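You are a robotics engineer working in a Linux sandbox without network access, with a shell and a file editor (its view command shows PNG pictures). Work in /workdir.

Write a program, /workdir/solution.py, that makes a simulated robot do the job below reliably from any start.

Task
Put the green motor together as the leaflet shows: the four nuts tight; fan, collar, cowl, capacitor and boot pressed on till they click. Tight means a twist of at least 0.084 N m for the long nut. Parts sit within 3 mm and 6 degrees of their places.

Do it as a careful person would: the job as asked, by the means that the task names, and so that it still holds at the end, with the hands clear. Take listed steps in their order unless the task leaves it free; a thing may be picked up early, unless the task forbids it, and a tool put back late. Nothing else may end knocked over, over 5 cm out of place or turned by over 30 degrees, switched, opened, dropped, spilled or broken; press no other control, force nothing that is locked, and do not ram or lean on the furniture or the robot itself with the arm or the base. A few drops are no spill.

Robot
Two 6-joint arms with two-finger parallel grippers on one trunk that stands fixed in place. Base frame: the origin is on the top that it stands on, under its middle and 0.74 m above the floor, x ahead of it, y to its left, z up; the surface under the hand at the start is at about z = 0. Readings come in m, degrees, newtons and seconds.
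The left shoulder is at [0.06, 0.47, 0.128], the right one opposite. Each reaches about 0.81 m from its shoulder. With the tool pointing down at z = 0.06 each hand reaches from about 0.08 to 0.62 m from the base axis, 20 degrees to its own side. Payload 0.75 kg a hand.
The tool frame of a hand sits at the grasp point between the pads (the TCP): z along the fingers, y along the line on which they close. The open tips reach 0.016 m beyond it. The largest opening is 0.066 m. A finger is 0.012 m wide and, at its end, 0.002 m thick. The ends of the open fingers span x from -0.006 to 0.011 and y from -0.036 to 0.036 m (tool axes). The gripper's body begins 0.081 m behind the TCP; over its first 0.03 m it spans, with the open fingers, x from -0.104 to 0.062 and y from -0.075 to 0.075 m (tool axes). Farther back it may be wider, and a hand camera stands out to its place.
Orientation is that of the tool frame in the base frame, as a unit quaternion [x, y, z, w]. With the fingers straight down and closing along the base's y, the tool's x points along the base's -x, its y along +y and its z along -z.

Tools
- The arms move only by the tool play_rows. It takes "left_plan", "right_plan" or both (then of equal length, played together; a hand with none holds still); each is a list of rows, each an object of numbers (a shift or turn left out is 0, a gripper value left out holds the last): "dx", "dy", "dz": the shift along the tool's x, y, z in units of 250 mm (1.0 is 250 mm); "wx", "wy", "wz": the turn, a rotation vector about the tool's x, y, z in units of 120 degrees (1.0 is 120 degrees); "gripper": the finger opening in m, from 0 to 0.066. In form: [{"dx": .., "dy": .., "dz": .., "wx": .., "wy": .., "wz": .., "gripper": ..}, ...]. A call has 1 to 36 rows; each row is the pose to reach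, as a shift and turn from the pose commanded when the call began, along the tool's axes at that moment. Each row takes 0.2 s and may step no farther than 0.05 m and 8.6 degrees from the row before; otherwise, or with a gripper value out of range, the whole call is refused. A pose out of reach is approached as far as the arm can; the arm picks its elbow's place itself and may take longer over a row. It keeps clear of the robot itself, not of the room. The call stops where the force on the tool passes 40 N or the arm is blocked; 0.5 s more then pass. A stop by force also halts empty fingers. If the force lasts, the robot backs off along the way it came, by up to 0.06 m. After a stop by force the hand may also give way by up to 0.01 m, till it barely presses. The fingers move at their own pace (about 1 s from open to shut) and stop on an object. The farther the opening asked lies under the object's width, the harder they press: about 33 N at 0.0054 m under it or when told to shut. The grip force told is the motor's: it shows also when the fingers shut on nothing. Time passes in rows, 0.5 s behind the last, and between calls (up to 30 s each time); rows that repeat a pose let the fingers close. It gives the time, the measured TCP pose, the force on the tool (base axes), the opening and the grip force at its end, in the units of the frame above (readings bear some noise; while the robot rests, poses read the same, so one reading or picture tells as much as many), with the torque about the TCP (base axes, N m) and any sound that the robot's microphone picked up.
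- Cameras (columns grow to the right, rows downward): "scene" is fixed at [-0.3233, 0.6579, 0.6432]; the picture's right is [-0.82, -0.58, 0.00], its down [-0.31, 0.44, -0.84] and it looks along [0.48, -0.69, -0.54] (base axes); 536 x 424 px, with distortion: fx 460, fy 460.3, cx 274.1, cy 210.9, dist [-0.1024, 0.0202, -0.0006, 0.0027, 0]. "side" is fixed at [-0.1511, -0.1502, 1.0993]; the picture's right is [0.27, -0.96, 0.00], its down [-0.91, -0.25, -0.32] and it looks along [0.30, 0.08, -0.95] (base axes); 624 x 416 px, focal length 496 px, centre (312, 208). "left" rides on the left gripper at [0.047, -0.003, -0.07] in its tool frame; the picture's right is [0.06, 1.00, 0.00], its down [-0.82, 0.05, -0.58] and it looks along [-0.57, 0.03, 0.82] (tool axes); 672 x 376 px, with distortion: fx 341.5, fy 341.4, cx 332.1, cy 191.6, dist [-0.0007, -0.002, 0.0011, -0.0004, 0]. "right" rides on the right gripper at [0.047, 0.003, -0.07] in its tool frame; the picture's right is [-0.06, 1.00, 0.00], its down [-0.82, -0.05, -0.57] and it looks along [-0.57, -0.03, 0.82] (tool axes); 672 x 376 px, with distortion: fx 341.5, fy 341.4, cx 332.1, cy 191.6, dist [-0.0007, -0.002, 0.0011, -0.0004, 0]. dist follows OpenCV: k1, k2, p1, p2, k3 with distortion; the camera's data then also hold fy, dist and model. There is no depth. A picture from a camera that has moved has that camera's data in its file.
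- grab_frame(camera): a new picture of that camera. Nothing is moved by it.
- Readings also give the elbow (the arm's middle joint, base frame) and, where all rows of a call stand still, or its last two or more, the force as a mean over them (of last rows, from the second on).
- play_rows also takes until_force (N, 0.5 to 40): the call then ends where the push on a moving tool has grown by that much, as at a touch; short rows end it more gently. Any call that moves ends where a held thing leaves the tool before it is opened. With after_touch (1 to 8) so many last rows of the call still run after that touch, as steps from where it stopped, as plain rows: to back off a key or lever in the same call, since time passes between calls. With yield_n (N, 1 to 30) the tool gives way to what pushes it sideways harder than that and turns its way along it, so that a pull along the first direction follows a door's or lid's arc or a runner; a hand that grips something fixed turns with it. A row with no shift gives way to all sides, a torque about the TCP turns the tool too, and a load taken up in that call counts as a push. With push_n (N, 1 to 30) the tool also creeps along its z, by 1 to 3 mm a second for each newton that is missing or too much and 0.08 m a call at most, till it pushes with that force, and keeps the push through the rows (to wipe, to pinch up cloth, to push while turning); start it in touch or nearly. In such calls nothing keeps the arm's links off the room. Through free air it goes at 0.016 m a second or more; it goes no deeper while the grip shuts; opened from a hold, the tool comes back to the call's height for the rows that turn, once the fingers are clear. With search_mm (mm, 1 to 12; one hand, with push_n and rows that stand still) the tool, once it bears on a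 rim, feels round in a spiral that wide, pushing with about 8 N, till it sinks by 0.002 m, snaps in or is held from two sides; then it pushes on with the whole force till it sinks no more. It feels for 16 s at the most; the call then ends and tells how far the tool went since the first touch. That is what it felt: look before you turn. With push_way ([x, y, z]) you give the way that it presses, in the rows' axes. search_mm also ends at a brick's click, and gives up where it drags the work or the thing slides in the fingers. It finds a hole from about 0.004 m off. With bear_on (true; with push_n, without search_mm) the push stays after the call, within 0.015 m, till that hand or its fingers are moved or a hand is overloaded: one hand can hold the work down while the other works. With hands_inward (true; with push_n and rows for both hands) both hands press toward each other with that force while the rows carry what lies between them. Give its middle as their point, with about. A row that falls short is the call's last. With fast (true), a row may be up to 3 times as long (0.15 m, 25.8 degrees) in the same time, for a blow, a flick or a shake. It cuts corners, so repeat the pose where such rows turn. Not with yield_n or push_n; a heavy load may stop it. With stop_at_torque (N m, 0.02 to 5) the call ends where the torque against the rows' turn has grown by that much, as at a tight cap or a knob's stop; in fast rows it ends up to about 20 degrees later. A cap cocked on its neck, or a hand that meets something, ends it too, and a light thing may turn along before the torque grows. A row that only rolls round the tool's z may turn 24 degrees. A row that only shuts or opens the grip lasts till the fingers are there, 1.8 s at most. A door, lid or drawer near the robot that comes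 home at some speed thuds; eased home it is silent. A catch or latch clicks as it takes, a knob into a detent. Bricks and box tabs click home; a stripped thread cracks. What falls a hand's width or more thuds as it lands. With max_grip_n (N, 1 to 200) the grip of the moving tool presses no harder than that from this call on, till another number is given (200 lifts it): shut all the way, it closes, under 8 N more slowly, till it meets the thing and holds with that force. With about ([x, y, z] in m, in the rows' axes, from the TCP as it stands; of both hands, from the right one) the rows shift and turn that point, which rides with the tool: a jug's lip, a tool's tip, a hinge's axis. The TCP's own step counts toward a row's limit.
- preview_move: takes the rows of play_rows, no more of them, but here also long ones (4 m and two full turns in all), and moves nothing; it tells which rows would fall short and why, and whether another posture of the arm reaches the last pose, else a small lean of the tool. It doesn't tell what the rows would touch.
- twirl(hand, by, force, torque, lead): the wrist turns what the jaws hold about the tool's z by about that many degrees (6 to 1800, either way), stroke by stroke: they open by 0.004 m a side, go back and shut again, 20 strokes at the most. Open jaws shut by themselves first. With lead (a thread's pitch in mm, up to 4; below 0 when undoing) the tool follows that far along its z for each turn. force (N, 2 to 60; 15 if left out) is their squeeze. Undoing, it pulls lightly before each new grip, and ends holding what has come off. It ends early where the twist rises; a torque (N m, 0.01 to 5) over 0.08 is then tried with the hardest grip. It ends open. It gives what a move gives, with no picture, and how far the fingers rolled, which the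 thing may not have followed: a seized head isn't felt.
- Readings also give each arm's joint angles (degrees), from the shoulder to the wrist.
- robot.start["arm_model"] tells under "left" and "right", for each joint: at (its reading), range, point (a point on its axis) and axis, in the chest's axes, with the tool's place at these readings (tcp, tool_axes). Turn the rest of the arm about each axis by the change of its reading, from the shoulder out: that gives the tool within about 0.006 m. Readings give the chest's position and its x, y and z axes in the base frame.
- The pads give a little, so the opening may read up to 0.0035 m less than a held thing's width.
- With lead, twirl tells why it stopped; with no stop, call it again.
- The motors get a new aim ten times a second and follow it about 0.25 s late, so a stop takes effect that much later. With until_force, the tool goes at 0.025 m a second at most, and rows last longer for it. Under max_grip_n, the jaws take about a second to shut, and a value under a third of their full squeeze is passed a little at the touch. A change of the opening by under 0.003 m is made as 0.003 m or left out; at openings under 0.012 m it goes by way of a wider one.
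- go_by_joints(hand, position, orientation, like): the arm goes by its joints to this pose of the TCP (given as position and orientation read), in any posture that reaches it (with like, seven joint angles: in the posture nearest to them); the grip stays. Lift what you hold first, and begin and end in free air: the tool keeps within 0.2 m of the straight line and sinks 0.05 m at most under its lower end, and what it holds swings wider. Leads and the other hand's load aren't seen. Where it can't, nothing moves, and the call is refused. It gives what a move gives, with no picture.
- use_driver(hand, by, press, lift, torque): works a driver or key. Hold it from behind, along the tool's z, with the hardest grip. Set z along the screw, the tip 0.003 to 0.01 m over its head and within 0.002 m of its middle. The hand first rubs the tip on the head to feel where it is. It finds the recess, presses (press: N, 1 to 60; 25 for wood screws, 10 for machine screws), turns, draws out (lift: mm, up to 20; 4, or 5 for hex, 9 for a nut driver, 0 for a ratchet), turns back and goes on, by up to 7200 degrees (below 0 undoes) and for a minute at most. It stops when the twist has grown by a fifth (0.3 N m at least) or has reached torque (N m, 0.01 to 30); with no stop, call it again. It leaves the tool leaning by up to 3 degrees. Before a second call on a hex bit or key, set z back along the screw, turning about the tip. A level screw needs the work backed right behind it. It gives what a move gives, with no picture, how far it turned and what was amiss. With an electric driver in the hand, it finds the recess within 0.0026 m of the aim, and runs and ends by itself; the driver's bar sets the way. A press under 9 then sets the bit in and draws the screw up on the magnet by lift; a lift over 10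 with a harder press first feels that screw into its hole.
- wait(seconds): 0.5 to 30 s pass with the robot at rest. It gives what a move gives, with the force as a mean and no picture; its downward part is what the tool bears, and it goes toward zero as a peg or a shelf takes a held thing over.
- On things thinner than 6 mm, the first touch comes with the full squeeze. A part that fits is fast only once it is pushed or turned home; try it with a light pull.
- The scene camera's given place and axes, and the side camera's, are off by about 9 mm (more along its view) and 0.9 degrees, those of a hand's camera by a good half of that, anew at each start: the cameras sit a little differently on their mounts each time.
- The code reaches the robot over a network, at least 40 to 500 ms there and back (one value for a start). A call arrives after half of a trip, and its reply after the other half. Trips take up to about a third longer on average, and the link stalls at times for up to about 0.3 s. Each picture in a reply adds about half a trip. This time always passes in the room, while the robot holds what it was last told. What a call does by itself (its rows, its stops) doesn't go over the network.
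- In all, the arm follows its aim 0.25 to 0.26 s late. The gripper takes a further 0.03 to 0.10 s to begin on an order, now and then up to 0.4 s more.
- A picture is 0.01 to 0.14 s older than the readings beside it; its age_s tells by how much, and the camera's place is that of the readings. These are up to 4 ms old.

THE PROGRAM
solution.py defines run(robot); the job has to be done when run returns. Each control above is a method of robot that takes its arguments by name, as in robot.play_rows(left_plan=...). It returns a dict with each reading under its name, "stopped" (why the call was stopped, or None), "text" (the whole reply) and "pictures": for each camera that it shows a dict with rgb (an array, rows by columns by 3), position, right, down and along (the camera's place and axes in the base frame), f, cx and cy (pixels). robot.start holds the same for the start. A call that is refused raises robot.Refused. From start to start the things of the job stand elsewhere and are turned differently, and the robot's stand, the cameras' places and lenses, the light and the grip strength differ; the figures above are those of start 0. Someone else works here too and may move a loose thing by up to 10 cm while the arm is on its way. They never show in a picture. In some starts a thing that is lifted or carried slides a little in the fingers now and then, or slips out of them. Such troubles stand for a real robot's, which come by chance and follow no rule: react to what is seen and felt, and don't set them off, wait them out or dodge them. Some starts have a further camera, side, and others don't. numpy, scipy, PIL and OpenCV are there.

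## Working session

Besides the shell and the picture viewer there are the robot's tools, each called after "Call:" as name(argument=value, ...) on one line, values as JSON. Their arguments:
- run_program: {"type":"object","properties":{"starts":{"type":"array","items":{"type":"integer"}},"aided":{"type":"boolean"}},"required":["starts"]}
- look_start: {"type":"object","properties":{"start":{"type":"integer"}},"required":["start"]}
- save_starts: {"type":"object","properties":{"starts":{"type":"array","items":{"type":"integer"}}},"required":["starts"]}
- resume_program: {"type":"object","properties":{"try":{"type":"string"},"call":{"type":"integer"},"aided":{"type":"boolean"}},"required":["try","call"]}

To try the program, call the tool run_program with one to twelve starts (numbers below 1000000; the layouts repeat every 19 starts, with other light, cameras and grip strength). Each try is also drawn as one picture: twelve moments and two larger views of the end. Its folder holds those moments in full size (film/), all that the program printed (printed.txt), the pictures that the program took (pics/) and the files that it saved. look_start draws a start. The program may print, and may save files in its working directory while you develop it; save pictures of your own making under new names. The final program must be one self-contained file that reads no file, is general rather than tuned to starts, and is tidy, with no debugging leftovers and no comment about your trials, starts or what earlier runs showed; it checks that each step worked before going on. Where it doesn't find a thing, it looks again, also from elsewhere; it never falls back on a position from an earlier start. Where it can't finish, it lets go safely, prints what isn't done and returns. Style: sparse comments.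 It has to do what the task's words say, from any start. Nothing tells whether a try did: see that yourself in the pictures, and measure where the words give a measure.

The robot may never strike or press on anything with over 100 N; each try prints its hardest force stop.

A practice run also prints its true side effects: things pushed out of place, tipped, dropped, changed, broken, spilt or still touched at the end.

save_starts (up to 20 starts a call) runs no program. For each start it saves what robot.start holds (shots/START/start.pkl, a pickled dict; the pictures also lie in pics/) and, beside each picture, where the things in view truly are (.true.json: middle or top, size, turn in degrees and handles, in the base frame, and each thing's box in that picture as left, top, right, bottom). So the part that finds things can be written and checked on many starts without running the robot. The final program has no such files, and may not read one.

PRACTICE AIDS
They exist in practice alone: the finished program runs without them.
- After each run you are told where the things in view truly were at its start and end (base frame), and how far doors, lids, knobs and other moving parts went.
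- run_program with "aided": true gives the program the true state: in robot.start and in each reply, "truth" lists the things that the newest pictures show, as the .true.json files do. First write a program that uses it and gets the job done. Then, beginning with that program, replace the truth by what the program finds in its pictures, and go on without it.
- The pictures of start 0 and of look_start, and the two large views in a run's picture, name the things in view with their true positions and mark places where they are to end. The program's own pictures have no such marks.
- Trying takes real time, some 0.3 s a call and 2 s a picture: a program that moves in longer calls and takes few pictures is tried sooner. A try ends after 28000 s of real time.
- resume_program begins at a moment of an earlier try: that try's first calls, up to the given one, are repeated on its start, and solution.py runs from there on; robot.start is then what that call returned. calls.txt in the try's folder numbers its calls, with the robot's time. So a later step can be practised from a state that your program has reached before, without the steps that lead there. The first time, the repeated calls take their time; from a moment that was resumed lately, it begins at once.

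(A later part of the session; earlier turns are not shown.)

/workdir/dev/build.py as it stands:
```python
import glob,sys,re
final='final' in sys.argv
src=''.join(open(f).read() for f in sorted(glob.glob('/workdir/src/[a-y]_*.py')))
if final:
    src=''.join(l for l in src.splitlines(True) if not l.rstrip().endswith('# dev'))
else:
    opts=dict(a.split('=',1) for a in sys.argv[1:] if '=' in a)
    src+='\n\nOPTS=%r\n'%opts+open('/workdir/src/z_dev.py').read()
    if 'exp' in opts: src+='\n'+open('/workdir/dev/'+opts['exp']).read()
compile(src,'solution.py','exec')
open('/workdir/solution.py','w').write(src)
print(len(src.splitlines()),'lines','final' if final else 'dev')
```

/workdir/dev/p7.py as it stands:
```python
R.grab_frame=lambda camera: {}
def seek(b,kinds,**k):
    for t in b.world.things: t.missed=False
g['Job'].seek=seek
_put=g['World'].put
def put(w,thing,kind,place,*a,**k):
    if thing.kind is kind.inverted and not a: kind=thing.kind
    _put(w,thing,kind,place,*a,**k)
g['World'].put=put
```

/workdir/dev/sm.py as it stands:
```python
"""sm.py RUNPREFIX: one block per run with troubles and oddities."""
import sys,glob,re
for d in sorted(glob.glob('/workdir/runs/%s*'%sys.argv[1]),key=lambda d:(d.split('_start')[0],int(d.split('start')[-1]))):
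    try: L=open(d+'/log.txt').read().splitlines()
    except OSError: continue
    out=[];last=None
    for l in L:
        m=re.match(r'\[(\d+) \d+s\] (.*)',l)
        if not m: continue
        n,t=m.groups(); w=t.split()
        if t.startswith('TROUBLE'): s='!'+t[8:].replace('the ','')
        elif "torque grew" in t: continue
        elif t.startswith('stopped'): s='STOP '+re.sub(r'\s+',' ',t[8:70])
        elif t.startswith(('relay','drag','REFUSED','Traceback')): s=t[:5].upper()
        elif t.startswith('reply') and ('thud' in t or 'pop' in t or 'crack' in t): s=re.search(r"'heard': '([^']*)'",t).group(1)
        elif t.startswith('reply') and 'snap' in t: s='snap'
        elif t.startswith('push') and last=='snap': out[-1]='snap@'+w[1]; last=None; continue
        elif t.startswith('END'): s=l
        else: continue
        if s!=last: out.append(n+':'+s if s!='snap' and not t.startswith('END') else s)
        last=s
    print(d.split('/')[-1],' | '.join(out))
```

```bash
cd /workdir; sleep 120; cat /tmp/f0.txt /tmp/f5.txt; cat src/z_dev.py
```

```text
The motor is put together.
0 calls 706 sim 578 cpu 37 roto:L10/0.4 slin:L10/3.8 bear:L20/5.9 end:L0/2.8 nut:L0/3.9 nut:L0/4.9 RELAY nut:L0/3.7 RELAY nut:R0/3.7 dust:R30/6.9 spac:R10/3.1 fan:R20/2.8 coll:R20/6.4 cowl:R0/0.5 capa:R10/1.0 boot:R0/3.6
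The motor is put together.
5 calls 387 sim 556 cpu 35 roto:L10/0.4 slin:L30/6.2 bear:L0/3.6 end:L0/2.5 nut:L0/3.7 nut:L0/4.0 nut:L0/3.8 nut:L0/5.0 dust:R28/8.8 spac:R40/11.1 fan:R20/2.9 coll:R0/3.1 cowl:R0/0.7 capa:R10/1.3 boot:R0/2.9
import os, pickle, time, traceback, io
np.set_printoptions(precision=2, suppress=True, linewidth=220)
DEV = dict(log=None, calls=0, clock=0.0, pic=0, truth=None, dir='.', draw=True)
def note(*a):
    if DEV['log'] is None: DEV['log'] = open(DEV['dir'] + '/log.txt', 'w', buffering=1)
    print('[%d %.0fs]' % (DEV['calls'], DEV['clock']), *[round(float(x), 2) if isinstance(x, (float, np.floating)) else x for x in a], file=DEV['log'])
def note_fit(view, thing, fit):
    view.__dict__.setdefault('tried', []).append((thing, fit))
def note_view(bench, view):
    tried = view.__dict__.get('tried', [])
    note('view', view.number, view.arm.side, ' | '.join('%s %.2f/%.1f/%.1f%s' % (t.kind.name[-6:], f.score, f.share, f.paint, ' s%.0f' % f.surprise * int(f.surprise > 8) if t in view.fits and hasattr(f, 'surprise') else '' if t in view.fits else ' X%.0f' % getattr(f, 'surprise', 0)) for t, f in tried if f.count > 20 and (f.share > 0.25 or f.count > 50) and t.state != 'held'))
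    if not DEV['draw']: return
    im = cv2.resize((255 * (view.rgb[:, :, ::-1] / 255.) ** 0.8).astype(np.uint8), None, fx=2, fy=2, interpolation=cv2.INTER_CUBIC)
    for f in {id(f): f for f in [f for _, f in tried] + list(view.fits.values())}.values():
        if f.count >= 10 and hasattr(f, 'hits') and len(f.hits) == len(f.points):
            for p, h in zip(view.project(carry(f.place, f.points)), f.hits):
                cv2.circle(im, tuple(int(v) for v in ((p + 0.5) * 2 - 0.5) * 16), 14, (0, 255, 0) if h else (0, 0, 255), -1, cv2.LINE_AA, 4)
    os.makedirs(DEV['dir'] + '/o', exist_ok=True)
    cv2.imwrite(DEV['dir'] + '/o/%03d.jpg' % view.number, im[::-1, ::-1])
    view.tried = []
NAMES = {'rotor': 'cleaned rotor', 'bearing': 'bearing', 'fan': 'cooling fan', 'capacitor': 'motor capacitor'}
def note_truth(kind):
    for t in DEV['truth'] or []:
        if NAMES.get(kind.name, kind.name) in t['name'] and (kind is not NUT or t['centre'][2] > 0.05): note('  truth', t['name'], [round(1000 * c) for c in t['centre']], 'z', t['foot_top_z'], 'yaw', t['yaw'], 'tilt', t['tilt'], {k: v for k, v in t.items() if k not in ('name', 'centre', 'size', 'yaw', 'tilt', 'foot_top_z', 'box')} or '')
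def note_world(bench):
    for t in bench.world.present():
        s = np.sqrt(np.abs(np.diag(bench.world.filter.spread)[t.span]))
        note('  thing', t.kind.name, t.state, 'MISSED' * int(t.missed), t.pose[:3, 3], 'yaw %.1f lean %.1f' % (heading(t.pose[:, 0]), lean_of(t.pose)), s[:3])
    for a in bench.arms: note('  arm', a.side, a.errors[:12], a.mount[:3, 3], step_between(a.nominal.base, a.chain.base), a.bias[-1], a.bias[1])
def _slim(self): return {k: v for k, v in self.__dict__.items() if k in ('rgb', 'size', 'focal', 'centre', 'lens')}
View.__getstate__ = _slim
class Saver(pickle.Pickler):
    def persistent_id(self, o):
        if isinstance(o, Kind): return o.name + '~' * o.on_side + '^' * isinstance(o, Inverted)
        if isinstance(o, Recorder): return '#robot'
        if isinstance(o, type) and globals().get(o.__name__) is o and o.__module__ == Kind.__module__: return '@' + o.__name__
        if isinstance(o, dict) and 'pictures' in o: return '#reply'
class Loader(pickle.Unpickler):
    def persistent_load(self, k):
        if k == '#robot': return DEV['robot']
        if k == '#reply': return {}
        if k[0] == '@': return globals()[k[1:]]
        v = next(v for v in globals().values() if isinstance(v, Kind) and v.name == k.rstrip('~^'))
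        return v.lying if k[-1] == '~' else v.inverted if k[-1] == '^' else v
def checkpoint(bench, name):
    note('=====', name, 'cpu %.0f real %.0f' % (time.process_time(), time.time() - DEV['t0']))
    with open(DEV['dir'] + '/state_%s_%d.pkl' % (name.replace(' ', ''), DEV['calls']), 'wb') as f: Saver(f).dump(bench)
    if OPTS.get('stop') == name.replace(' ', ''): raise KeyboardInterrupt
class Recorder:
    def __init__(self, robot):
        self.r, self.Refused, self.start = robot, robot.Refused, robot.start
        self.n = 0; self.f = open(DEV['dir'] + '/rec000.pkl', 'wb'); pickle.dump(robot.start, self.f)
    def __getattr__(self, name):
        def call(**kw):
            DEV['calls'] += 1
            if self.f.tell() > 30e6: self.n += 1; self.f.close(); self.f = open(DEV['dir'] + '/rec%03d.pkl' % self.n, 'wb')
            try: d = getattr(self.r, name)(**kw)
            except self.Refused as e:
                note('REFUSED', name, e); pickle.dump((name, kw, e.args), self.f); raise
            pickle.dump((name, kw, d), self.f); self.f.flush()
            DEV['clock'] = d.get('clock', DEV['clock'])
            if name == 'grab_frame': DEV['truth'] = d.get('truth')
            if name == 'preview_move': return d
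            odd = {k: v for k, v in d.items() if v and not k.startswith(('left_', 'right_', 'chest')) and 'allow a turn' not in k and not k.startswith(('stopped in','arm_model','stops so')) and k not in ('text', 'clock', 'truth', 'pictures', 'taken')}
            if odd: note('reply', name, odd)
            return d
        return call
_View_init = View.__init__
def _init(self, p): _View_init(self, p); self.number = DEV['calls']
View.__init__ = _init
_run = run
def run(robot):
    DEV['t0'] = time.time()
    DEV['robot'] = robot = Recorder(robot)
    try:
        if 'state' in OPTS:
            DEV['calls'] = int(OPTS['state'].split('_')[-1][:-4])
            bench = Loader(open('/workdir/runs/' + OPTS['state'], 'rb')).load()
            globals().get('experiment', Job.work)(bench)
        elif 'exp' in OPTS: experiment(Job(robot))
        else: _run(robot)
    except KeyboardInterrupt: note('stopped by option')
    except Exception:
        note(traceback.format_exc()); print(traceback.format_exc()[-600:])
    note('END cpu %.0f real %.0f' % (time.process_time(), time.time() - DEV['t0']))
```

```bash
cd /workdir; export OMP_NUM_THREADS=1 OPENBLAS_NUM_THREADS=1; timeout 500 python dev/fake.py 3 exp=x7.py patch=p7.py 2>&1 | tail -5; cp -r src /tmp/src_before_c12; python dev/build.py; wc -l solution.py; df -h /workdir | tail -1; du -sh runs data
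```

```text
3 calls 496 sim 528 cpu 35 cowl:R10/0.5 RELAY RELAY slin:L10/2.6 boot:R0/1.2 RELAY capa:R10/0.6
2554 lines dev
2554 solution.py
/dev/vda        252G   14G   69G  17% /
9.2G	runs
2.0G	data
```

Call:
run_program(starts=[44,45,46,47,48,49,50,51,52,53,54,55], aided=true)

```text
start 44: the program ran to its end; ended at 754 s after 1987 calls; force stops 0; side effects: none; picture: runs/024_start44/film.png
truly, at the start (base frame, m): cleaned rotor middle [0.23, 0.155, 0.091], turned -90.0 degrees; white grease slinger middle [0.086, 0.028, 0.004], turned -81.0 degrees; sealed motor bearing middle [0.178, 0.095, 0.004], turned -102.0 degrees; green end shield middle [0.202, 0.315, 0.012], turned -96.0 degrees; black dust seal middle [0.026, -0.167, 0.004], turned -130.0 degrees; brass spacer middle [0.135, -0.207, 0.004], turned -56.0 degrees; long nut middle [0.04, 0.087, 0.007], turned -77.0 degrees; long nut middle [0.056, 0.172, 0.007], turned -97.0 degrees; long nut middle [0.019, 0.173, 0.007], turned -126.0 degrees; long nut middle [0.102, 0.206, 0.007], turned -74.0 degrees; yellow cooling fan middle [0.264, -0.229, 0.011], turned -108.0 degrees; red fan collar middle [0.187, -0.215, 0.005], turned -79.0 degrees; black fan cowl middle [0.241, -0.36, 0.034], turned -53.0 degrees; white motor capacitor middle [0.124, -0.131, 0.028], turned -116.0 degrees; blue capacitor boot middle [0.139, -0.3, 0.008], turned -115.0 degrees; motor leaflet middle [0.436, -0.05, 0.133], turned -88.0 degrees
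truly, at the end (base frame, m): cleaned rotor middle [0.19, -0.02, 0.097], turned -111.0 degrees; white grease slinger middle [0.086, 0.028, 0.004], turned -81.0 degrees; sealed motor bearing middle [0.178, 0.095, 0.004], turned -102.0 degrees; green end shield middle [0.202, 0.315, 0.012], turned -96.0 degrees; black dust seal middle [0.026, -0.167, 0.004], turned -130.0 degrees; brass spacer middle [0.135, -0.207, 0.004], turned -56.0 degrees; long nut middle [0.04, 0.087, 0.007], turned -77.0 degrees; long nut middle [0.056, 0.172, 0.007], turned -97.0 degrees; long nut middle [0.019, 0.173, 0.007], turned -126.0 degrees; long nut middle [0.102, 0.206, 0.007], turned -74.0 degrees; yellow cooling fan middle [0.264, -0.229, 0.011], turned -108.0 degrees; red fan collar middle [0.187, -0.215, 0.005], turned -79.0 degrees; black fan cowl middle [0.241, -0.36, 0.034], turned -53.0 degrees; white motor capacitor middle [0.124, -0.131, 0.028], turned -116.0 degrees; blue capacitor boot middle [0.139, -0.3, 0.008], turned -115.0 degrees; motor leaflet middle [0.436, -0.05, 0.133], turned -88.0 degrees
Stopped: the slinger is out of reach
Not done: slinger, bearing, end shield, nut, nut, nut, nut, dust seal, spacer, fan, collar, cowl, capacitor, boot

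start 45: the program ran to its end; ended at 1765 s after 1271 calls; force stops 0; side effects: none; picture: runs/024_start45/film.png
truly, at the start (base frame, m): cleaned rotor middle [0.23, 0.105, 0.091], turned -90.0 degrees; white grease slinger middle [0.233, 0.032, 0.004], turned -103.0 degrees; sealed motor bearing middle [0.046, 0.085, 0.004], turned -62.0 degrees; green end shield middle [0.268, 0.221, 0.012], turned -63.0 degrees; black dust seal middle [0.064, -0.232, 0.004], turned -96.0 degrees; long nut middle [0.173, 0.112, 0.007], turned -92.0 degrees; long nut middle [0.088, 0.134, 0.007], turned -94.0 degrees; long nut middle [0.1, 0.036, 0.007], turned -62.0 degrees; long nut middle [0.046, 0.248, 0.007], turned -104.0 degrees; yellow cooling fan middle [0.041, -0.149, 0.011], turned -114.0 degrees; red fan collar middle [0.032, -0.319, 0.005], turned -80.0 degrees; black fan cowl middle [0.257, -0.348, 0.034], turned -68.0 degrees; white motor capacitor middle [0.195, -0.187, 0.028], turned -125.0 degrees; blue capacitor boot middle [0.222, -0.248, 0.008], turned -91.0 degrees; motor leaflet middle [0.476, 0.021, 0.133], turned -82.0 degrees; stripped grey stator middle [0.56, 0.39, 0.024], turned -70.0 degrees
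truly, at the end (base frame, m): cleaned rotor middle [0.19, -0.07, 0.097], turned -90.0 degrees; white grease slinger middle [0.19, -0.07, 0.11], turned -100.0 degrees; sealed motor bearing middle [0.19, -0.07, 0.118], turned -68.0 degrees; green end shield middle [0.19, -0.07, 0.118], turned -90.0 degrees; black dust seal middle [0.19, -0.07, 0.134], turned -122.0 degrees; long nut middle [0.15, -0.03, 0.122], turned -109.0 degrees; long nut middle [0.23, -0.03, 0.122], turned -60.0 degrees; long nut middle [0.15, -0.11, 0.122], turned -91.0 degrees; long nut middle [0.23, -0.11, 0.122], turned -91.0 degrees; yellow cooling fan middle [0.19, -0.07, 0.158], turned -147.0 degrees; red fan collar middle [0.19, -0.07, 0.173], turned -104.0 degrees; black fan cowl middle [0.19, -0.07, 0.149], turned -35.0 degrees; white motor capacitor middle [0.19, -0.144, 0.082], turned -123.0 degrees; blue capacitor boot middle [0.19, -0.144, 0.107], turned -74.0 degrees; scrap tray middle [0.22, 0.6, 0.013], turned -90.0 degrees; stripped grey stator middle [0.56, 0.39, 0.024], turned -70.0 degrees
The motor is put together.

start 46: the program ran to its end; ended at 1521 s after 968 calls; force stops 0; side effects: none; picture: runs/024_start46/film.png
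truly, at the start (base frame, m): cleaned rotor middle [0.18, 0.155, 0.091], turned -90.0 degrees; white grease slinger middle [0.095, 0.067, 0.004], turned -102.0 degrees; sealed motor bearing middle [-0.068, 0.114, 0.004], turned -71.0 degrees; green end shield middle [0.194, 0.283, 0.012], turned -94.0 degrees; black dust seal middle [0.004, -0.174, 0.004], turned -121.0 degrees; brass spacer middle [-0.046, -0.119, 0.004], turned -111.0 degrees; long nut middle [0.059, 0.208, 0.007], turned -76.0 degrees; long nut middle [0.062, 0.291, 0.007], turned -94.0 degrees; long nut middle [-0.03, 0.235, 0.007], turned -84.0 degrees; long nut middle [0.09, 0.34, 0.007], turned -114.0 degrees; yellow cooling fan middle [0.104, -0.193, 0.011], turned -76.0 degrees; red fan collar middle [0.019, -0.284, 0.005], turned -93.0 degrees; black fan cowl middle [0.291, -0.351, 0.034], turned -118.0 degrees; white motor capacitor middle [0.247, -0.109, 0.028], turned -73.0 degrees; blue capacitor boot middle [0.107, -0.324, 0.008], turned -128.0 degrees; stripped grey stator middle [0.51, 0.44, 0.024], turned -70.0 degrees
truly, at the end (base frame, m): cleaned rotor middle [0.14, -0.02, 0.097], turned -100.0 degrees; sealed motor bearing middle [0.14, -0.02, 0.118], turned -43.0 degrees; green end shield middle [0.14, -0.02, 0.118], turned -90.0 degrees; black dust seal middle [0.14, -0.02, 0.134], turned -130.0 degrees; brass spacer middle [0.14, -0.02, 0.142], turned 169.0 degrees; long nut middle [0.1, -0.06, 0.122], turned -21.0 degrees; long nut middle [0.1, 0.02, 0.122], turned -43.0 degrees; long nut middle [0.18, 0.02, 0.122], turned 19.0 degrees; long nut middle [0.18, -0.06, 0.122], turned -140.0 degrees; yellow cooling fan middle [0.14, -0.02, 0.158], turned -78.0 degrees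; red fan collar middle [0.14, -0.02, 0.173], turned -112.0 degrees; black fan cowl middle [0.14, -0.02, 0.149], turned -79.0 degrees; white motor capacitor middle [0.14, -0.094, 0.082], turned -60.0 degrees; blue capacitor boot middle [0.14, -0.094, 0.107], turned -106.0 degrees; winding wire coil middle [0.5, -0.4, 0.009], turned -70.0 degrees; stripped grey stator middle [0.51, 0.44, 0.024], turned -70.0 degrees
The motor is put together.

start 47: the program ran to its end; ended at 1559 s after 915 calls; force stops 0; side effects: none; picture: runs/024_start47/film.png
truly, at the start (base frame, m): cleaned rotor middle [0.18, 0.155, 0.091], turned -90.0 degrees; white grease slinger middle [0.2, 0.068, 0.004], turned -100.0 degrees; sealed motor bearing middle [0.135, 0.103, 0.004], turned -84.0 degrees; green end shield middle [0.159, 0.262, 0.012], turned -124.0 degrees; black dust seal middle [-0.024, -0.075, 0.004], turned -67.0 degrees; brass spacer middle [0.046, -0.121, 0.004], turned -127.0 degrees; long nut middle [0.074, 0.098, 0.007], turned -64.0 degrees; long nut middle [-0.028, 0.164, 0.007], turned -60.0 degrees; long nut middle [-0.005, 0.13, 0.007], turned -103.0 degrees; long nut middle [0.067, 0.308, 0.007], turned -77.0 degrees; yellow cooling fan middle [0.133, -0.156, 0.011], turned -64.0 degrees; red fan collar middle [0.054, -0.206, 0.005], turned -57.0 degrees; black fan cowl middle [0.214, -0.313, 0.034], turned -67.0 degrees; white motor capacitor middle [0.243, -0.172, 0.028], turned -83.0 degrees; blue capacitor boot middle [0.001, -0.26, 0.008], turned -81.0 degrees; motor leaflet middle [0.407, 0.092, 0.133], turned -95.0 degrees
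truly, at the end (base frame, m): cleaned rotor middle [0.14, -0.02, 0.097], turned -99.0 degrees; white grease slinger middle [0.14, -0.02, 0.11], turned -118.0 degrees; sealed motor bearing middle [0.14, -0.02, 0.118], turned -31.0 degrees; green end shield middle [0.14, -0.02, 0.118], turned -180.0 degrees; black dust seal middle [0.14, -0.02, 0.134], turned 160.0 degrees; brass spacer middle [0.14, -0.02, 0.142], turned -138.0 degrees; long nut middle [0.18, 0.02, 0.122], turned 138.0 degrees; long nut middle [0.1, -0.06, 0.122], turned -20.0 degrees; long nut middle [0.1, 0.02, 0.122], turned -115.0 degrees; long nut middle [0.18, -0.06, 0.122], turned -22.0 degrees; yellow cooling fan middle [0.14, -0.02, 0.158], turned -66.0 degrees; red fan collar middle [0.14, -0.02, 0.173], turned -69.0 degrees; black fan cowl middle [0.14, -0.02, 0.149], turned -7.0 degrees; white motor capacitor middle [0.14, -0.094, 0.082], turned -52.0 degrees; blue capacitor boot middle [0.14, -0.094, 0.107], turned -74.0 degrees; motor leaflet middle [0.407, 0.092, 0.133], turned -95.0 degrees
The motor is put together.

start 48: the program ran to its end; ended at 1519 s after 1213 calls; force stops 0; side effects: none; picture: runs/024_start48/film.png
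truly, at the start (base frame, m): cleaned rotor middle [0.23, 0.105, 0.091], turned -90.0 degrees; white grease slinger middle [0.171, 0.098, 0.004], turned -102.0 degrees; sealed motor bearing middle [0.109, -0.009, 0.004], turned -121.0 degrees; green end shield middle [0.219, 0.274, 0.012], turned -79.0 degrees; black dust seal middle [0.046, -0.109, 0.004], turned -53.0 degrees; brass spacer middle [-0.004, -0.231, 0.004], turned -92.0 degrees; long nut middle [0.035, 0.114, 0.007], turned -119.0 degrees; long nut middle [0.001, 0.161, 0.007], turned -117.0 degrees; long nut middle [0.144, 0.147, 0.007], turned -123.0 degrees; long nut middle [0.001, 0.255, 0.007], turned -71.0 degrees; yellow cooling fan middle [0.217, -0.244, 0.011], turned -79.0 degrees; red fan collar middle [0.007, -0.322, 0.005], turned -70.0 degrees; black fan cowl middle [0.306, -0.397, 0.034], turned -80.0 degrees; white motor capacitor middle [0.125, -0.187, 0.028], turned -60.0 degrees; blue capacitor boot middle [0.172, -0.331, 0.008], turned -61.0 degrees; motor leaflet middle [0.498, -0.151, 0.133], turned -92.0 degrees
truly, at the end (base frame, m): cleaned rotor middle [0.19, -0.07, 0.097], turned -90.0 degrees; white grease slinger middle [0.19, -0.07, 0.11], turned -24.0 degrees; sealed motor bearing middle [0.19, -0.07, 0.118], turned -107.0 degrees; green end shield middle [0.19, -0.071, 0.118], turned -90.0 degrees; black dust seal middle [0.19, -0.07, 0.134], turned -41.0 degrees; long nut middle [0.15, -0.11, 0.122], turned -33.0 degrees; long nut middle [0.23, -0.11, 0.122], turned -33.0 degrees; long nut middle [0.23, -0.03, 0.122], turned -80.0 degrees; long nut middle [0.15, -0.03, 0.122], turned 4.0 degrees; yellow cooling fan middle [0.19, -0.07, 0.158], turned -60.0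 degrees; black fan cowl middle [0.19, -0.071, 0.149], turned -26.0 degrees; white motor capacitor middle [0.19, -0.144, 0.082], turned -79.0 degrees; blue capacitor boot middle [0.19, -0.144, 0.107], turned -24.0 degrees; motor leaflet middle [0.498, -0.151, 0.133], turned -92.0 degrees; scrap tray middle [0.22, 0.6, 0.013], turned -90.0 degrees; rusty seal middle [0.09, 0.59, 0.009], turned -90.0 degrees
The motor is put together.

start 49: the program ran to its end; ended at 1262 s after 831 calls; force stops 0; side effects: none; picture: runs/024_start49/film.png
truly, at the start (base frame, m): cleaned rotor middle [0.18, 0.155, 0.091], turned -90.0 degrees; white grease slinger middle [0.022, 0.137, 0.004], turned -82.0 degrees; sealed motor bearing middle [-0.059, 0.143, 0.004], turned -118.0 degrees; green end shield middle [0.293, 0.247, 0.012], turned -100.0 degrees; black dust seal middle [-0.071, -0.07, 0.004], turned -57.0 degrees; brass spacer middle [0.096, -0.234, 0.004], turned -94.0 degrees; long nut middle [0.184, 0.101, 0.007], turned -101.0 degrees; long nut middle [-0.034, 0.268, 0.007], turned -70.0 degrees; long nut middle [0.138, 0.232, 0.007], turned -70.0 degrees; long nut middle [0.119, 0.326, 0.007], turned -51.0 degrees; yellow cooling fan middle [0.018, -0.11, 0.011], turned -63.0 degrees; red fan collar middle [-0.074, -0.256, 0.005], turned -69.0 degrees; black fan cowl middle [0.204, -0.323, 0.034], turned -74.0 degrees; white motor capacitor middle [0.237, -0.133, 0.028], turned -98.0 degrees; blue capacitor boot middle [0.219, -0.205, 0.008], turned -120.0 degrees; winding wire coil middle [0.5, -0.4, 0.009], turned -70.0 degrees
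truly, at the end (base frame, m): cleaned rotor middle [0.14, -0.02, 0.097], turned -99.0 degrees; white grease slinger middle [0.14, -0.02, 0.11], turned -22.0 degrees; sealed motor bearing middle [0.14, -0.02, 0.118], turned -89.0 degrees; green end shield middle [0.14, -0.021, 0.118], turned -90.0 degrees; black dust seal middle [0.14, -0.02, 0.134], turned 159.0 degrees; brass spacer middle [0.14, -0.02, 0.142], turned -93.0 degrees; long nut middle [0.18, 0.02, 0.122], turned -71.0 degrees; long nut middle [0.18, -0.06, 0.122], turned -32.0 degrees; long nut middle [0.1, -0.06, 0.122], turned -21.0 degrees; long nut middle [0.1, 0.02, 0.122], turned -2.0 degrees; yellow cooling fan middle [0.14, -0.02, 0.158], turned -43.0 degrees; red fan collar middle [0.14, -0.02, 0.173], turned -116.0 degrees; black fan cowl middle [0.14, -0.021, 0.149], turned -39.0 degrees; white motor capacitor middle [0.14, -0.094, 0.082], turned -67.0 degrees; blue capacitor boot middle [0.14, -0.094, 0.107], turned -103.0 degrees; winding wire coil middle [0.5, -0.4, 0.009], turned -70.0 degrees
The motor is put together.

start 50: the program ran to its end; ended at 1053 s after 528 calls; force stops 10, the hardest at 55 N; side effects: none; picture: runs/024_start50/film.png
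truly, at the start (base frame, m): cleaned rotor middle [0.18, 0.155, 0.091], turned -90.0 degrees; white grease slinger middle [0.095, 0.072, 0.004], turned -105.0 degrees; sealed motor bearing middle [0.038, 0.093, 0.004], turned -99.0 degrees; green end shield middle [0.178, 0.283, 0.012], turned -103.0 degrees; black dust seal middle [-0.052, -0.091, 0.004], turned -81.0 degrees; brass spacer middle [-0.012, -0.108, 0.004], turned -76.0 degrees; long nut middle [0.08, 0.234, 0.007], turned -91.0 degrees; long nut middle [0.079, 0.313, 0.007], turned -69.0 degrees; long nut middle [-0.07, 0.167, 0.007], turned -57.0 degrees; long nut middle [0.023, 0.187, 0.007], turned -69.0 degrees; yellow cooling fan middle [0.194, -0.149, 0.011], turned -79.0 degrees; red fan collar middle [0.022, -0.342, 0.005], turned -122.0 degrees; black fan cowl middle [0.302, -0.263, 0.034], turned -92.0 degrees; white motor capacitor middle [0.1, -0.119, 0.028], turned -74.0 degrees; blue capacitor boot middle [0.124, -0.258, 0.008], turned -92.0 degrees; stripped grey stator middle [0.51, 0.44, 0.024], turned -70.0 degrees
truly, at the end (base frame, m): cleaned rotor middle [0.14, -0.02, 0.097], turned -100.0 degrees; white grease slinger middle [0.14, -0.02, 0.11], turned -106.0 degrees; sealed motor bearing middle [0.14, -0.02, 0.118], turned -111.0 degrees; green end shield middle [0.14, -0.021, 0.118], turned -90.0 degrees; black dust seal middle [-0.053, -0.092, 0.004], turned -81.0 degrees; brass spacer middle [-0.012, -0.108, 0.004], turned -76.0 degrees; long nut middle [0.1, 0.02, 0.122], turned 8.0 degrees; long nut middle [0.18, -0.06, 0.122], turned 31.0 degrees; long nut middle [0.1, -0.06, 0.122], turned -21.0 degrees; long nut middle [0.18, 0.02, 0.122], turned 18.0 degrees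; yellow cooling fan middle [0.194, -0.149, 0.011], turned -79.0 degrees; red fan collar middle [0.022, -0.342, 0.005], turned -122.0 degrees; black fan cowl middle [0.302, -0.263, 0.034], turned -92.0 degrees; white motor capacitor middle [0.1, -0.119, 0.028], turned -74.0 degrees; blue capacitor boot middle [0.124, -0.258, 0.008], turned -92.0 degrees; motor leaflet middle [0.413, 0.107, 0.133], turned -79.0 degrees
Stopped: the right hand was stopped on its way
Not done: dust seal, spacer, fan, collar, cowl, capacitor, boot

start 51: the program ran to its end; ended at 1478 s after 827 calls; force stops 0; side effects: none; picture: runs/024_start51/film.png
truly, at the start (base frame, m): cleaned rotor middle [0.18, 0.155, 0.091], turned -90.0 degrees; white grease slinger middle [0.098, 0.148, 0.004], turned -126.0 degrees; sealed motor bearing middle [-0.017, 0.143, 0.004], turned -55.0 degrees; green end shield middle [0.199, 0.322, 0.012], turned -85.0 degrees; black dust seal middle [0.106, -0.261, 0.004], turned -95.0 degrees; brass spacer middle [-0.048, -0.131, 0.004], turned -57.0 degrees; long nut middle [0.025, 0.169, 0.007], turned -113.0 degrees; long nut middle [0.19, 0.225, 0.007], turned -71.0 degrees; long nut middle [0.105, 0.272, 0.007], turned -68.0 degrees; long nut middle [0.029, 0.249, 0.007], turned -121.0 degrees; yellow cooling fan middle [0.079, -0.153, 0.011], turned -70.0 degrees; red fan collar middle [-0.045, -0.288, 0.005], turned -122.0 degrees; black fan cowl middle [0.223, -0.376, 0.034], turned -73.0 degrees; white motor capacitor middle [0.181, -0.147, 0.028], turned -105.0 degrees; blue capacitor boot middle [0.009, -0.253, 0.008], turned -99.0 degrees; stripped grey stator middle [0.51, 0.44, 0.024], turned -70.0 degrees
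truly, at the end (base frame, m): cleaned rotor middle [0.14, -0.02, 0.097], turned -38.0 degrees; white grease slinger middle [0.14, -0.02, 0.11], turned -178.0 degrees; sealed motor bearing middle [0.14, -0.02, 0.118], turned -5.0 degrees; green end shield middle [0.14, -0.02, 0.118], turned -90.0 degrees; black dust seal middle [0.14, -0.02, 0.134], turned -89.0 degrees; long nut middle [0.18, 0.02, 0.122], turned -41.0 degrees; long nut middle [0.1, 0.02, 0.122], turned 7.0 degrees; long nut middle [0.18, -0.06, 0.122], turned -33.0 degrees; long nut middle [0.1, -0.06, 0.122], turned -82.0 degrees; yellow cooling fan middle [0.14, -0.02, 0.158], turned -118.0 degrees; black fan cowl middle [0.14, -0.02, 0.149], turned -17.0 degrees; white motor capacitor middle [0.14, -0.094, 0.082], turned -93.0 degrees; blue capacitor boot middle [0.14, -0.094, 0.107], turned -102.0 degrees; stripped grey stator middle [0.51, 0.44, 0.024], turned -70.0 degrees; winding wire coil middle [0.5, -0.4, 0.009], turned -70.0 degrees; motor leaflet middle [0.399, 0.04, 0.133], turned -81.0 degrees
The motor is put together.

start 52: the program ran to its end; ended at 1425 s after 898 calls; force stops 0; side effects: none; picture: runs/024_start52/film.png
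truly, at the start (base frame, m): cleaned rotor middle [0.18, 0.155, 0.091], turned -90.0 degrees; white grease slinger middle [0.047, 0.105, 0.004], turned -70.0 degrees; sealed motor bearing middle [-0.053, 0.078, 0.004], turned -80.0 degrees; green end shield middle [0.194, 0.26, 0.012], turned -89.0 degrees; black dust seal middle [-0.004, -0.108, 0.004], turned -87.0 degrees; brass spacer middle [-0.07, -0.236, 0.004], turned -73.0 degrees; long nut middle [0.12, 0.091, 0.007], turned -74.0 degrees; long nut middle [0.031, 0.176, 0.007], turned -122.0 degrees; long nut middle [-0.041, 0.141, 0.007], turned -87.0 degrees; long nut middle [0.011, 0.255, 0.007], turned -92.0 degrees; yellow cooling fan middle [0.12, -0.192, 0.011], turned -70.0 degrees; red fan collar middle [0.124, -0.327, 0.005], turned -107.0 degrees; black fan cowl middle [0.311, -0.332, 0.034], turned -80.0 degrees; white motor capacitor middle [0.203, -0.146, 0.028], turned -93.0 degrees; blue capacitor boot middle [0.179, -0.286, 0.008], turned -120.0 degrees; winding wire coil middle [0.5, -0.4, 0.009], turned -70.0 degrees
truly, at the end (base frame, m): cleaned rotor middle [0.14, -0.02, 0.097], turned -97.0 degrees; white grease slinger middle [0.14, -0.02, 0.11], turned -93.0 degrees; sealed motor bearing middle [0.14, -0.02, 0.118], turned -93.0 degrees; green end shield middle [0.14, -0.021, 0.118], turned -90.0 degrees; long nut middle [0.1, 0.02, 0.122], turned 5.0 degrees; long nut middle [0.1, -0.06, 0.122], turned -80.0 degrees; long nut middle [0.18, 0.02, 0.122], turned -104.0 degrees; long nut middle [0.18, -0.06, 0.122], turned -29.0 degrees; yellow cooling fan middle [0.14, -0.02, 0.158], turned -66.0 degrees; black fan cowl middle [0.14, -0.021, 0.149], turned -28.0 degrees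; white motor capacitor middle [0.14, -0.094, 0.082], turned -72.0 degrees; blue capacitor boot middle [0.14, -0.094, 0.107], turned -93.0 degrees; motor leaflet middle [0.418, 0.097, 0.133], turned -81.0 degrees; winding wire coil middle [0.5, -0.4, 0.009], turned -70.0 degrees; stripped grey stator middle [0.51, 0.44, 0.024], turned -70.0 degrees; scrap tray middle [0.17, 0.65, 0.013], turned -90.0 degrees
The motor is put together.

start 53: the program ran to its end; ended at 2072 s after 2004 calls; force stops 0; side effects: none; picture: runs/024_start53/film.png
truly, at the start (base frame, m): cleaned rotor middle [0.23, 0.105, 0.091], turned -90.0 degrees; white grease slinger middle [0.105, 0.054, 0.004], turned -102.0 degrees; sealed motor bearing middle [-0.013, 0.092, 0.004], turned -88.0 degrees; green end shield middle [0.21, 0.266, 0.012], turned -54.0 degrees; black dust seal middle [0.06, -0.167, 0.004], turned -79.0 degrees; brass spacer middle [-0.002, -0.273, 0.004], turned -58.0 degrees; long nut middle [0.003, 0.168, 0.007], turned -91.0 degrees; long nut middle [0.028, 0.108, 0.007], turned -94.0 degrees; long nut middle [0.052, 0.188, 0.007], turned -77.0 degrees; long nut middle [0.118, 0.293, 0.007], turned -67.0 degrees; yellow cooling fan middle [0.208, -0.283, 0.011], turned -100.0 degrees; red fan collar middle [0.109, -0.334, 0.005], turned -113.0 degrees; black fan cowl middle [0.343, -0.329, 0.034], turned -65.0 degrees; white motor capacitor middle [0.287, -0.218, 0.028], turned -58.0 degrees; blue capacitor boot middle [0.227, -0.394, 0.008], turned -92.0 degrees; motor leaflet middle [0.461, 0.064, 0.133], turned -103.0 degrees
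truly, at the end (base frame, m): cleaned rotor middle [0.19, -0.07, 0.097], turned -90.0 degrees; white grease slinger middle [0.19, -0.07, 0.11], turned -63.0 degrees; sealed motor bearing middle [0.19, -0.07, 0.118], turned -130.0 degrees; green end shield middle [0.19, -0.07, 0.118], turned -90.0 degrees; black dust seal middle [0.19, -0.07, 0.134], turned -101.0 degrees; brass spacer middle [0.19, -0.07, 0.142], turned -99.0 degrees; long nut middle [0.15, -0.03, 0.122], turned 5.0 degrees; long nut middle [0.15, -0.11, 0.122], turned 101.0 degrees; long nut middle [0.23, -0.03, 0.122], turned 0.0 degrees; long nut middle [0.23, -0.11, 0.122], turned -153.0 degrees; yellow cooling fan middle [0.19, -0.07, 0.158], turned -82.0 degrees; red fan collar middle [0.19, -0.07, 0.173], turned -118.0 degrees; black fan cowl middle [0.19, -0.07, 0.149], turned -28.0 degrees; white motor capacitor middle [0.19, -0.144, 0.082], turned -17.0 degrees; blue capacitor boot middle [0.19, -0.144, 0.107], turned -25.0 degrees; scrap tray middle [0.22, 0.6, 0.013], turned -90.0 degrees
The motor is put together.

start 54: the program ran to its end; ended at 1292 s after 815 calls; force stops 0; side effects: none; picture: runs/024_start54/film.png
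truly, at the start (base frame, m): cleaned rotor middle [0.18, 0.155, 0.091], turned -90.0 degrees; white grease slinger middle [0.124, 0.13, 0.004], turned -101.0 degrees; sealed motor bearing middle [-0.056, 0.087, 0.004], turned -105.0 degrees; green end shield middle [0.249, 0.272, 0.012], turned -102.0 degrees; black dust seal middle [-0.04, -0.155, 0.004], turned -83.0 degrees; brass spacer middle [0.002, -0.22, 0.004], turned -91.0 degrees; long nut middle [0.012, 0.142, 0.007], turned -80.0 degrees; long nut middle [-0.042, 0.266, 0.007], turned -98.0 degrees; long nut middle [0.061, 0.226, 0.007], turned -56.0 degrees; long nut middle [0.049, 0.309, 0.007], turned -121.0 degrees; yellow cooling fan middle [0.084, -0.159, 0.011], turned -104.0 degrees; red fan collar middle [-0.049, -0.21, 0.005], turned -100.0 degrees; black fan cowl middle [0.194, -0.325, 0.034], turned -100.0 degrees; white motor capacitor middle [0.236, -0.085, 0.028], turned -86.0 degrees; blue capacitor boot middle [0.098, -0.246, 0.008], turned -105.0 degrees; winding wire coil middle [0.5, -0.4, 0.009], turned -70.0 degrees
truly, at the end (base frame, m): cleaned rotor middle [0.14, -0.02, 0.097], turned -100.0 degrees; white grease slinger middle [0.14, -0.021, 0.11], turned -2.0 degrees; sealed motor bearing middle [0.14, -0.02, 0.118], turned 146.0 degrees; green end shield middle [0.14, -0.02, 0.118], turned -90.0 degrees; black dust seal middle [0.14, -0.02, 0.134], turned -113.0 degrees; long nut middle [0.1, -0.06, 0.122], turned -82.0 degrees; long nut middle [0.1, 0.02, 0.122], turned 23.0 degrees; long nut middle [0.18, 0.02, 0.122], turned 7.0 degrees; long nut middle [0.18, -0.06, 0.122], turned -75.0 degrees; yellow cooling fan middle [0.14, -0.02, 0.158], turned -157.0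 degrees; red fan collar middle [0.14, -0.02, 0.173], turned -134.0 degrees; black fan cowl middle [0.14, -0.02, 0.149], turned -71.0 degrees; white motor capacitor middle [0.14, -0.094, 0.082], turned -93.0 degrees; blue capacitor boot middle [0.14, -0.094, 0.107], turned -98.0 degrees; motor leaflet middle [0.391, -0.066, 0.133], turned -97.0 degrees; winding wire coil middle [0.5, -0.4, 0.009], turned -70.0 degrees
The motor is put together.

start 55: the program ran to its end; ended at 1459 s after 789 calls; force stops 0; side effects: none; picture: runs/024_start55/film.png
truly, at the start (base frame, m): cleaned rotor middle [0.18, 0.155, 0.091], turned -90.0 degrees; white grease slinger middle [0.114, 0.089, 0.004], turned -102.0 degrees; sealed motor bearing middle [-0.067, 0.136, 0.004], turned -97.0 degrees; green end shield middle [0.141, 0.293, 0.012], turned -87.0 degrees; black dust seal middle [-0.017, -0.218, 0.004], turned -101.0 degrees; brass spacer middle [0.068, -0.267, 0.004], turned -107.0 degrees; long nut middle [0.106, 0.185, 0.007], turned -75.0 degrees; long nut middle [0.073, 0.183, 0.007], turned -75.0 degrees; long nut middle [0.003, 0.122, 0.007], turned -70.0 degrees; long nut middle [-0.007, 0.251, 0.007], turned -107.0 degrees; yellow cooling fan middle [0.216, -0.19, 0.011], turned -94.0 degrees; red fan collar middle [-0.057, -0.224, 0.005], turned -117.0 degrees; black fan cowl middle [0.304, -0.329, 0.034], turned -52.0 degrees; white motor capacitor middle [0.168, -0.263, 0.028], turned -78.0 degrees; blue capacitor boot middle [0.059, -0.175, 0.008], turned -103.0 degrees; stripped grey stator middle [0.51, 0.44, 0.024], turned -70.0 degrees
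truly, at the end (base frame, m): cleaned rotor middle [0.14, -0.02, 0.097], turned -100.0 degrees; white grease slinger middle [0.14, -0.021, 0.11], turned -94.0 degrees; sealed motor bearing middle [0.14, -0.021, 0.118], turned -60.0 degrees; green end shield middle [0.14, -0.021, 0.118], turned -90.0 degrees; black dust seal middle [0.14, -0.02, 0.134], turned -170.0 degrees; brass spacer middle [0.14, -0.02, 0.142], turned -117.0 degrees; long nut middle [0.18, -0.06, 0.122], turned 15.0 degrees; long nut middle [0.1, 0.02, 0.122], turned 66.0 degrees; long nut middle [0.1, -0.06, 0.122], turned -78.0 degrees; long nut middle [0.18, 0.02, 0.122], turned -44.0 degrees; yellow cooling fan middle [0.14, -0.02, 0.158], turned -78.0 degrees; black fan cowl middle [0.14, -0.021, 0.149], turned -75.0 degrees; white motor capacitor middle [0.14, -0.094, 0.082], turned -48.0 degrees; blue capacitor boot middle [0.14, -0.094, 0.107], turned -130.0 degrees; winding wire coil middle [0.5, -0.4, 0.009], turned -70.0 degrees; stripped grey stator middle [0.51, 0.44, 0.024], turned -70.0 degrees
The motor is put together.
```

```bash
cd /workdir; python dev/sm.py 024 2>&1 | cut -c1-260; cat dev/lg.sh
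```

```text
024_start44 63:STOP left None ["row 4 (row 4: the arm would meet the robot's body; | 64:!left hand was stopped on its way  | 65:STOP left None ["row 1 (row 1: the arm would meet the robot's body; | 274:!slinger is out of reach  | 275:STOP left None ["row 1 (ro
024_start45 320:RELAY | snap@20 | snap@14 | snap@20 | snap@25 | snap@25 | [1271 1765s] END cpu 189 real 4362
024_start46 87:thud | 87:STOP left stopped in row 20 (left hand): the held thing left the to | 87:!slinger has slipped out of fingers  | 486:RELAY | snap@20 | snap@20 | 786:!cowl was not where it had been  | 799:STOP right stopped in row 6 (right hand): the he
024_start47 463:!dust seal cannot be brought to its place  | 509:!dust seal was not where it had been  | snap@25 | snap@14 | snap@25 | snap@25 | snap@25 | [915 1559s] END cpu 222 real 4094
024_start48 195:DRAG  | 441:RELAY | snap@25 | snap@20 | snap@25 | snap@25 | snap@20 | [1213 1519s] END cpu 205 real 3927
024_start49 snap@20 | snap@14 | snap@25 | snap@25 | snap@29 | [831 1262s] END cpu 169 real 3464
024_start50 466:!dust seal cannot be brought to its place  | 473:STOP right stopped in row 12 (right hand): the force on the tool pa | 474:!right hand was stopped on its way  | 480:STOP right stopped in row 5 (right hand): the force on the tool pas | 481:!righ
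024_start51 36:!rotor was not where it had been  | snap@29 | snap@25 | snap@20 | snap@25 | snap@20 | [827 1478s] END cpu 242 real 3874
024_start52 183:STOP left stopped in row 6 (left hand): the held thing left the too | 183:!end shield has slipped out of fingers  | 373:RELAY | snap@14 | snap@25 | snap@20 | snap@29 | snap@25 | [898 1425s] END cpu 234 real 3902
024_start53 447:RELAY | 1059:STOP left stopped in row 6 (left hand): the held thing left the too | 1059:!nut has slipped out of fingers  | 1207:RELAY | 1644:STOP right stopped in row 7 (right hand): the held thing left the t | 1644:!dust seal has slipped out o
024_start54 snap@25 | snap@20 | snap@29 | snap@29 | snap@29 | [815 1292s] END cpu 188 real 3578
024_start55 snap@20 | snap@14 | 633:!cowl was not where it had been  | snap@29 | snap@33 | snap@25 | [789 1459s] END cpu 190 real 3903
#!/bin/bash
# lg.sh RUN FROM TO [exclude regex]
awk -v a=$2 -v b=$3 '{ if (match($0,/^\[[0-9]+/)) n=substr($0,2,RLENGTH-1)+0; if (n>=a && n<=b) print }' /workdir/runs/$1/log.txt | grep -vE "${4:-route|thing |arm }" | sed -E 's/^\[([0-9]+) [0-9]+s\]/\1/; s/ +/ /g; s/\[ /[/g; s/ \]/]/g; s/np.float64//g' | cut -c1-${5:-190}
```

```bash
cd /workdir; grep -n "=====" runs/024_start50/log.txt | tail -8; awk '/===== dust seal/{f=1} f' runs/024_start50/log.txt | grep -v "settle\|  truth" | head -70 | cut -c1-230
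```

```text
327:[253 479s] ===== screw cpu 93 real 1390
354:[296 586s] ===== nut cpu 94 real 1688
387:[329 630s] ===== gate nut cpu 99 real 1788
394:[331 632s] ===== screw cpu 99 real 1795
422:[374 743s] ===== nut cpu 101 real 2109
448:[392 772s] ===== gate nut cpu 104 real 2174
457:[395 779s] ===== screw cpu 105 real 2189
489:[442 888s] ===== dust seal cpu 105 real 2487
[442 888s] ===== dust seal cpu 105 real 2487
[442 888s] route 165.83 (0, 0) (0, 0) 10 [np.float64(26.77941131591797), np.float64(20.757267026469222)]
[444 897s] view 444 left t seal 0.85/1.0/1.0 | spacer 0.88/1.0/1.0
[444 897s] route 165.86 (0, 0) (0, 0) 10 [np.float64(19.997314709282875), 30.0]
[445 905s] route 98.16 (0, 0) (0, 0) 18 [30.0, np.float64(20.678176879882812)]
[447 909s] view 447 right acitor 0.96/0.5/0.0 | t seal 0.83/1.0/0.7 | spacer 0.80/1.0/1.0
[454 909s] plan dust seal right 6.92 [-49.66 -90.31   0.  ] tilt 29.95 [119.9   24.86 101.89 -29.84  67.75 126.19]
[454 909s] route 60.0 (0, 0) (70, 0) 18 [np.float64(20.107017517089844), np.float64(18.005111694335938)]
[456 918s] view 456 right ousing 0.69/0.5/0.0 | acitor 0.94/1.0/1.0 | t seal 0.80/1.0/1.0 | cup 0.70/0.9/0.0 s9 | spacer 0.82/1.0/1.0
[458 920s] view 458 right ousing 0.67/0.3/0.0 | acitor 0.87/1.0/1.0 | t seal 0.80/1.0/1.0 | cup 0.81/0.9/0.0 | spacer 0.80/0.9/1.0
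[463 926s] view 463 right ousing 0.64/0.4/0.0 | acitor 0.82/1.0/1.0 | t seal 0.82/1.0/1.0 | cup 0.62/0.5/0.0 | spacer 0.76/0.8/1.0
[464 928s] pinch 18.95 19.2 0.1
[464 928s] closed dust seal 19.2 0.1 [ 8.09  0.51 19.79]
[466 930s] feel dust seal 0.5 0.07 0.05 [ 0.21  0.22  1.26  0.19 -0.26 -0.11]
[466 930s] feel dust seal 1.2 0.1 0.05 [ 0.76  0.31  3.12  0.6  -1.27 -0.65]
[466 930s] feel dust seal 3.5 0.16 0.64 [ 2.09  0.52 14.6  -3.31 16.38  0.79]
[466 930s] feel dust seal 2 0.37 0.88 [ 4.84  2.23 20.84 -4.88 19.17  3.29]
[466 930s] feel dust seal 1 0.45 0.88 [ 7.16  2.37 20.27 -4.12 19.76  1.27]
[466 930s] swing 25 0.45
[466 930s] swing -25 0.16
[466 930s] swing 50 0.27
[466 930s] swing -50 0.12
[466 930s] swing 75 0.07
[466 930s] swing -75 0.13
[466 930s] view 466 right acitor 0.89/0.4/1.0 | cup 0.65/1.0/0.0 | spacer 0.83/0.8/1.0
[466 930s] TROUBLE the dust seal cannot be brought to its place 
[469 935s] feel dust seal 0.5 0.31 0.8 [-0.23  0.5   0.7  -2.12 -0.07  1.13]
[469 935s] feel dust seal 1.2 0.46 0.92 [ 1.16 -0.55 -8.79  2.07  7.62 -2.42]
[469 935s] feel dust seal 3.5 0.47 0.9 [ 0.69 -0.7  -8.79  2.01  7.98 -2.46]
[469 935s] feel dust seal 2 0.43 0.92 [-0.12 -0.7  -8.67  1.95  8.03 -2.34]
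[469 935s] feel dust seal 1 0.41 0.92 [ 0.71 -0.65 -8.82  2.22  8.26 -2.59]
[469 935s] swing 25 0.45
[469 935s] swing -25 0.24
[469 935s] swing 50 0.34
[469 935s] swing -50 0.25
[469 935s] swing 75 0.33
[469 935s] swing -75 0.24
[469 935s] view 469 right shield 0.70/0.4/0.0 | acitor 0.94/0.3/1.0 | cup 0.66/1.0/0.0 | boot 0.96/0.6/1.0 | spacer 0.83/1.0/1.0 | nut 0.88/0.5/1.0 | nut 0.95/0.6/1.0
[469 935s] route 40.75 (70, 0) (0, 0) 18 [np.float64(16.50885772705078), 30.0]
[469 935s] set down 18 [ -15. -195.] 39.76 [115.88  26.42 106.49 -14.27  84.44 160.26]
[469 935s] route 40.75 (70, 0) (0, 0) 18 [np.float64(16.50885772705078), 30.0]
[471 944s] feel dust seal 0.5 0.14 0.0 [-0.38  0.38  0.92  0.17 -0.68  0.06]
[471 944s] feel dust seal 1.2 0.33 0.0 [ 2.23 -0.61  8.5   6.36 -2.15 -3.56]
[471 944s] feel dust seal 3.5 0.38 0.29 [ -4.4    0.06  17.67   1.64 -13.37   1.16]
[471 944s] feel dust seal 2 0.27 0.61 [-0.78 -2.09 17.64  3.58  1.86 -2.33]
[471 944s] feel dust seal 1 0.43 0.04 [-0.27 -1.17 14.93  6.12 -5.75 -3.07]
[471 944s] swing 25 0.25
[471 944s] swing -25 0.28
[471 944s] swing 50 0.12
[471 944s] swing -50 0.16
[471 944s] swing 75 0.08
[471 944s] swing -75 0.1
[471 944s] view 471 right acitor 0.77/0.3/0.0 | fan 0.57/0.3/1.0
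[473 950s] reply play_rows {'stopped': 'stopped in row 12 (right hand): the force on the tool passed its limit at 42 N (the readings are from after the stop); the commanded pose is now the measured one'}
[473 950s] stopped right stopped in row 12 (right hand): the force on the tool passed its limit at 42 N (the readings are from after the stop); the commanded pose is now the measured one []
[474 951s] TROUBLE the right hand was stopped on its way 
[477 954s] feel dust seal 0.5 0.25 0.0 [ 0.18 -0.35  0.35  0.98  0.59 -0.6 ]
[477 954s] feel dust seal 1.2 0.7 0.0 [-4.27 -3.48  7.84  8.68 -8.35 -3.85]
[477 954s] feel dust seal 3.5 0.28 0.17 [-17.66  -6.95  10.    11.87 -21.23  -2.19]
[477 954s] feel dust seal 2 0.71 0.01 [-6.02 -3.71  7.61  8.67 -8.36 -3.83]
[477 954s] feel dust seal 1 0.69 0.0 [-5.04 -3.63  7.74  8.76 -8.38 -3.89]
[477 954s] view 477 right acitor 0.72/0.3/0.0 | boot 0.96/0.4/1.0
[477 954s] route 19.06 (0, 0) (0, 0) 18 [30.0, np.float64(13.39105224609375)]
[477 954s] set down 12 [ -15. -195.] 29.86 [110.74  24.95 109.92  -6.9   74.18 149.62]
[477 954s] route 19.06 (0, 0) (0, 0) 18 [30.0, np.float64(13.39105224609375)]
[479 958s] feel dust seal 0.5 0.2 0.05 [ 0.18 -0.69  3.23  2.06 -0.09 -1.14]
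[479 958s] feel dust seal 1.2 0.46 0.28 [-1.9   0.62 11.42  1.83 -3.57  0.57]
[479 958s] feel dust seal 3.5 0.49 0.43 [-2.64  0.86 11.79  2.76 -6.86  1.54]
[479 958s] feel dust seal 2 0.45 0.75 [-2.56 -2.33 11.93  7.53 -5.8  -3.62]
[479 958s] feel dust seal 1 0.46 0.75 [-2.89 -1.97 11.94  7.19 -5.77 -3.09]
```

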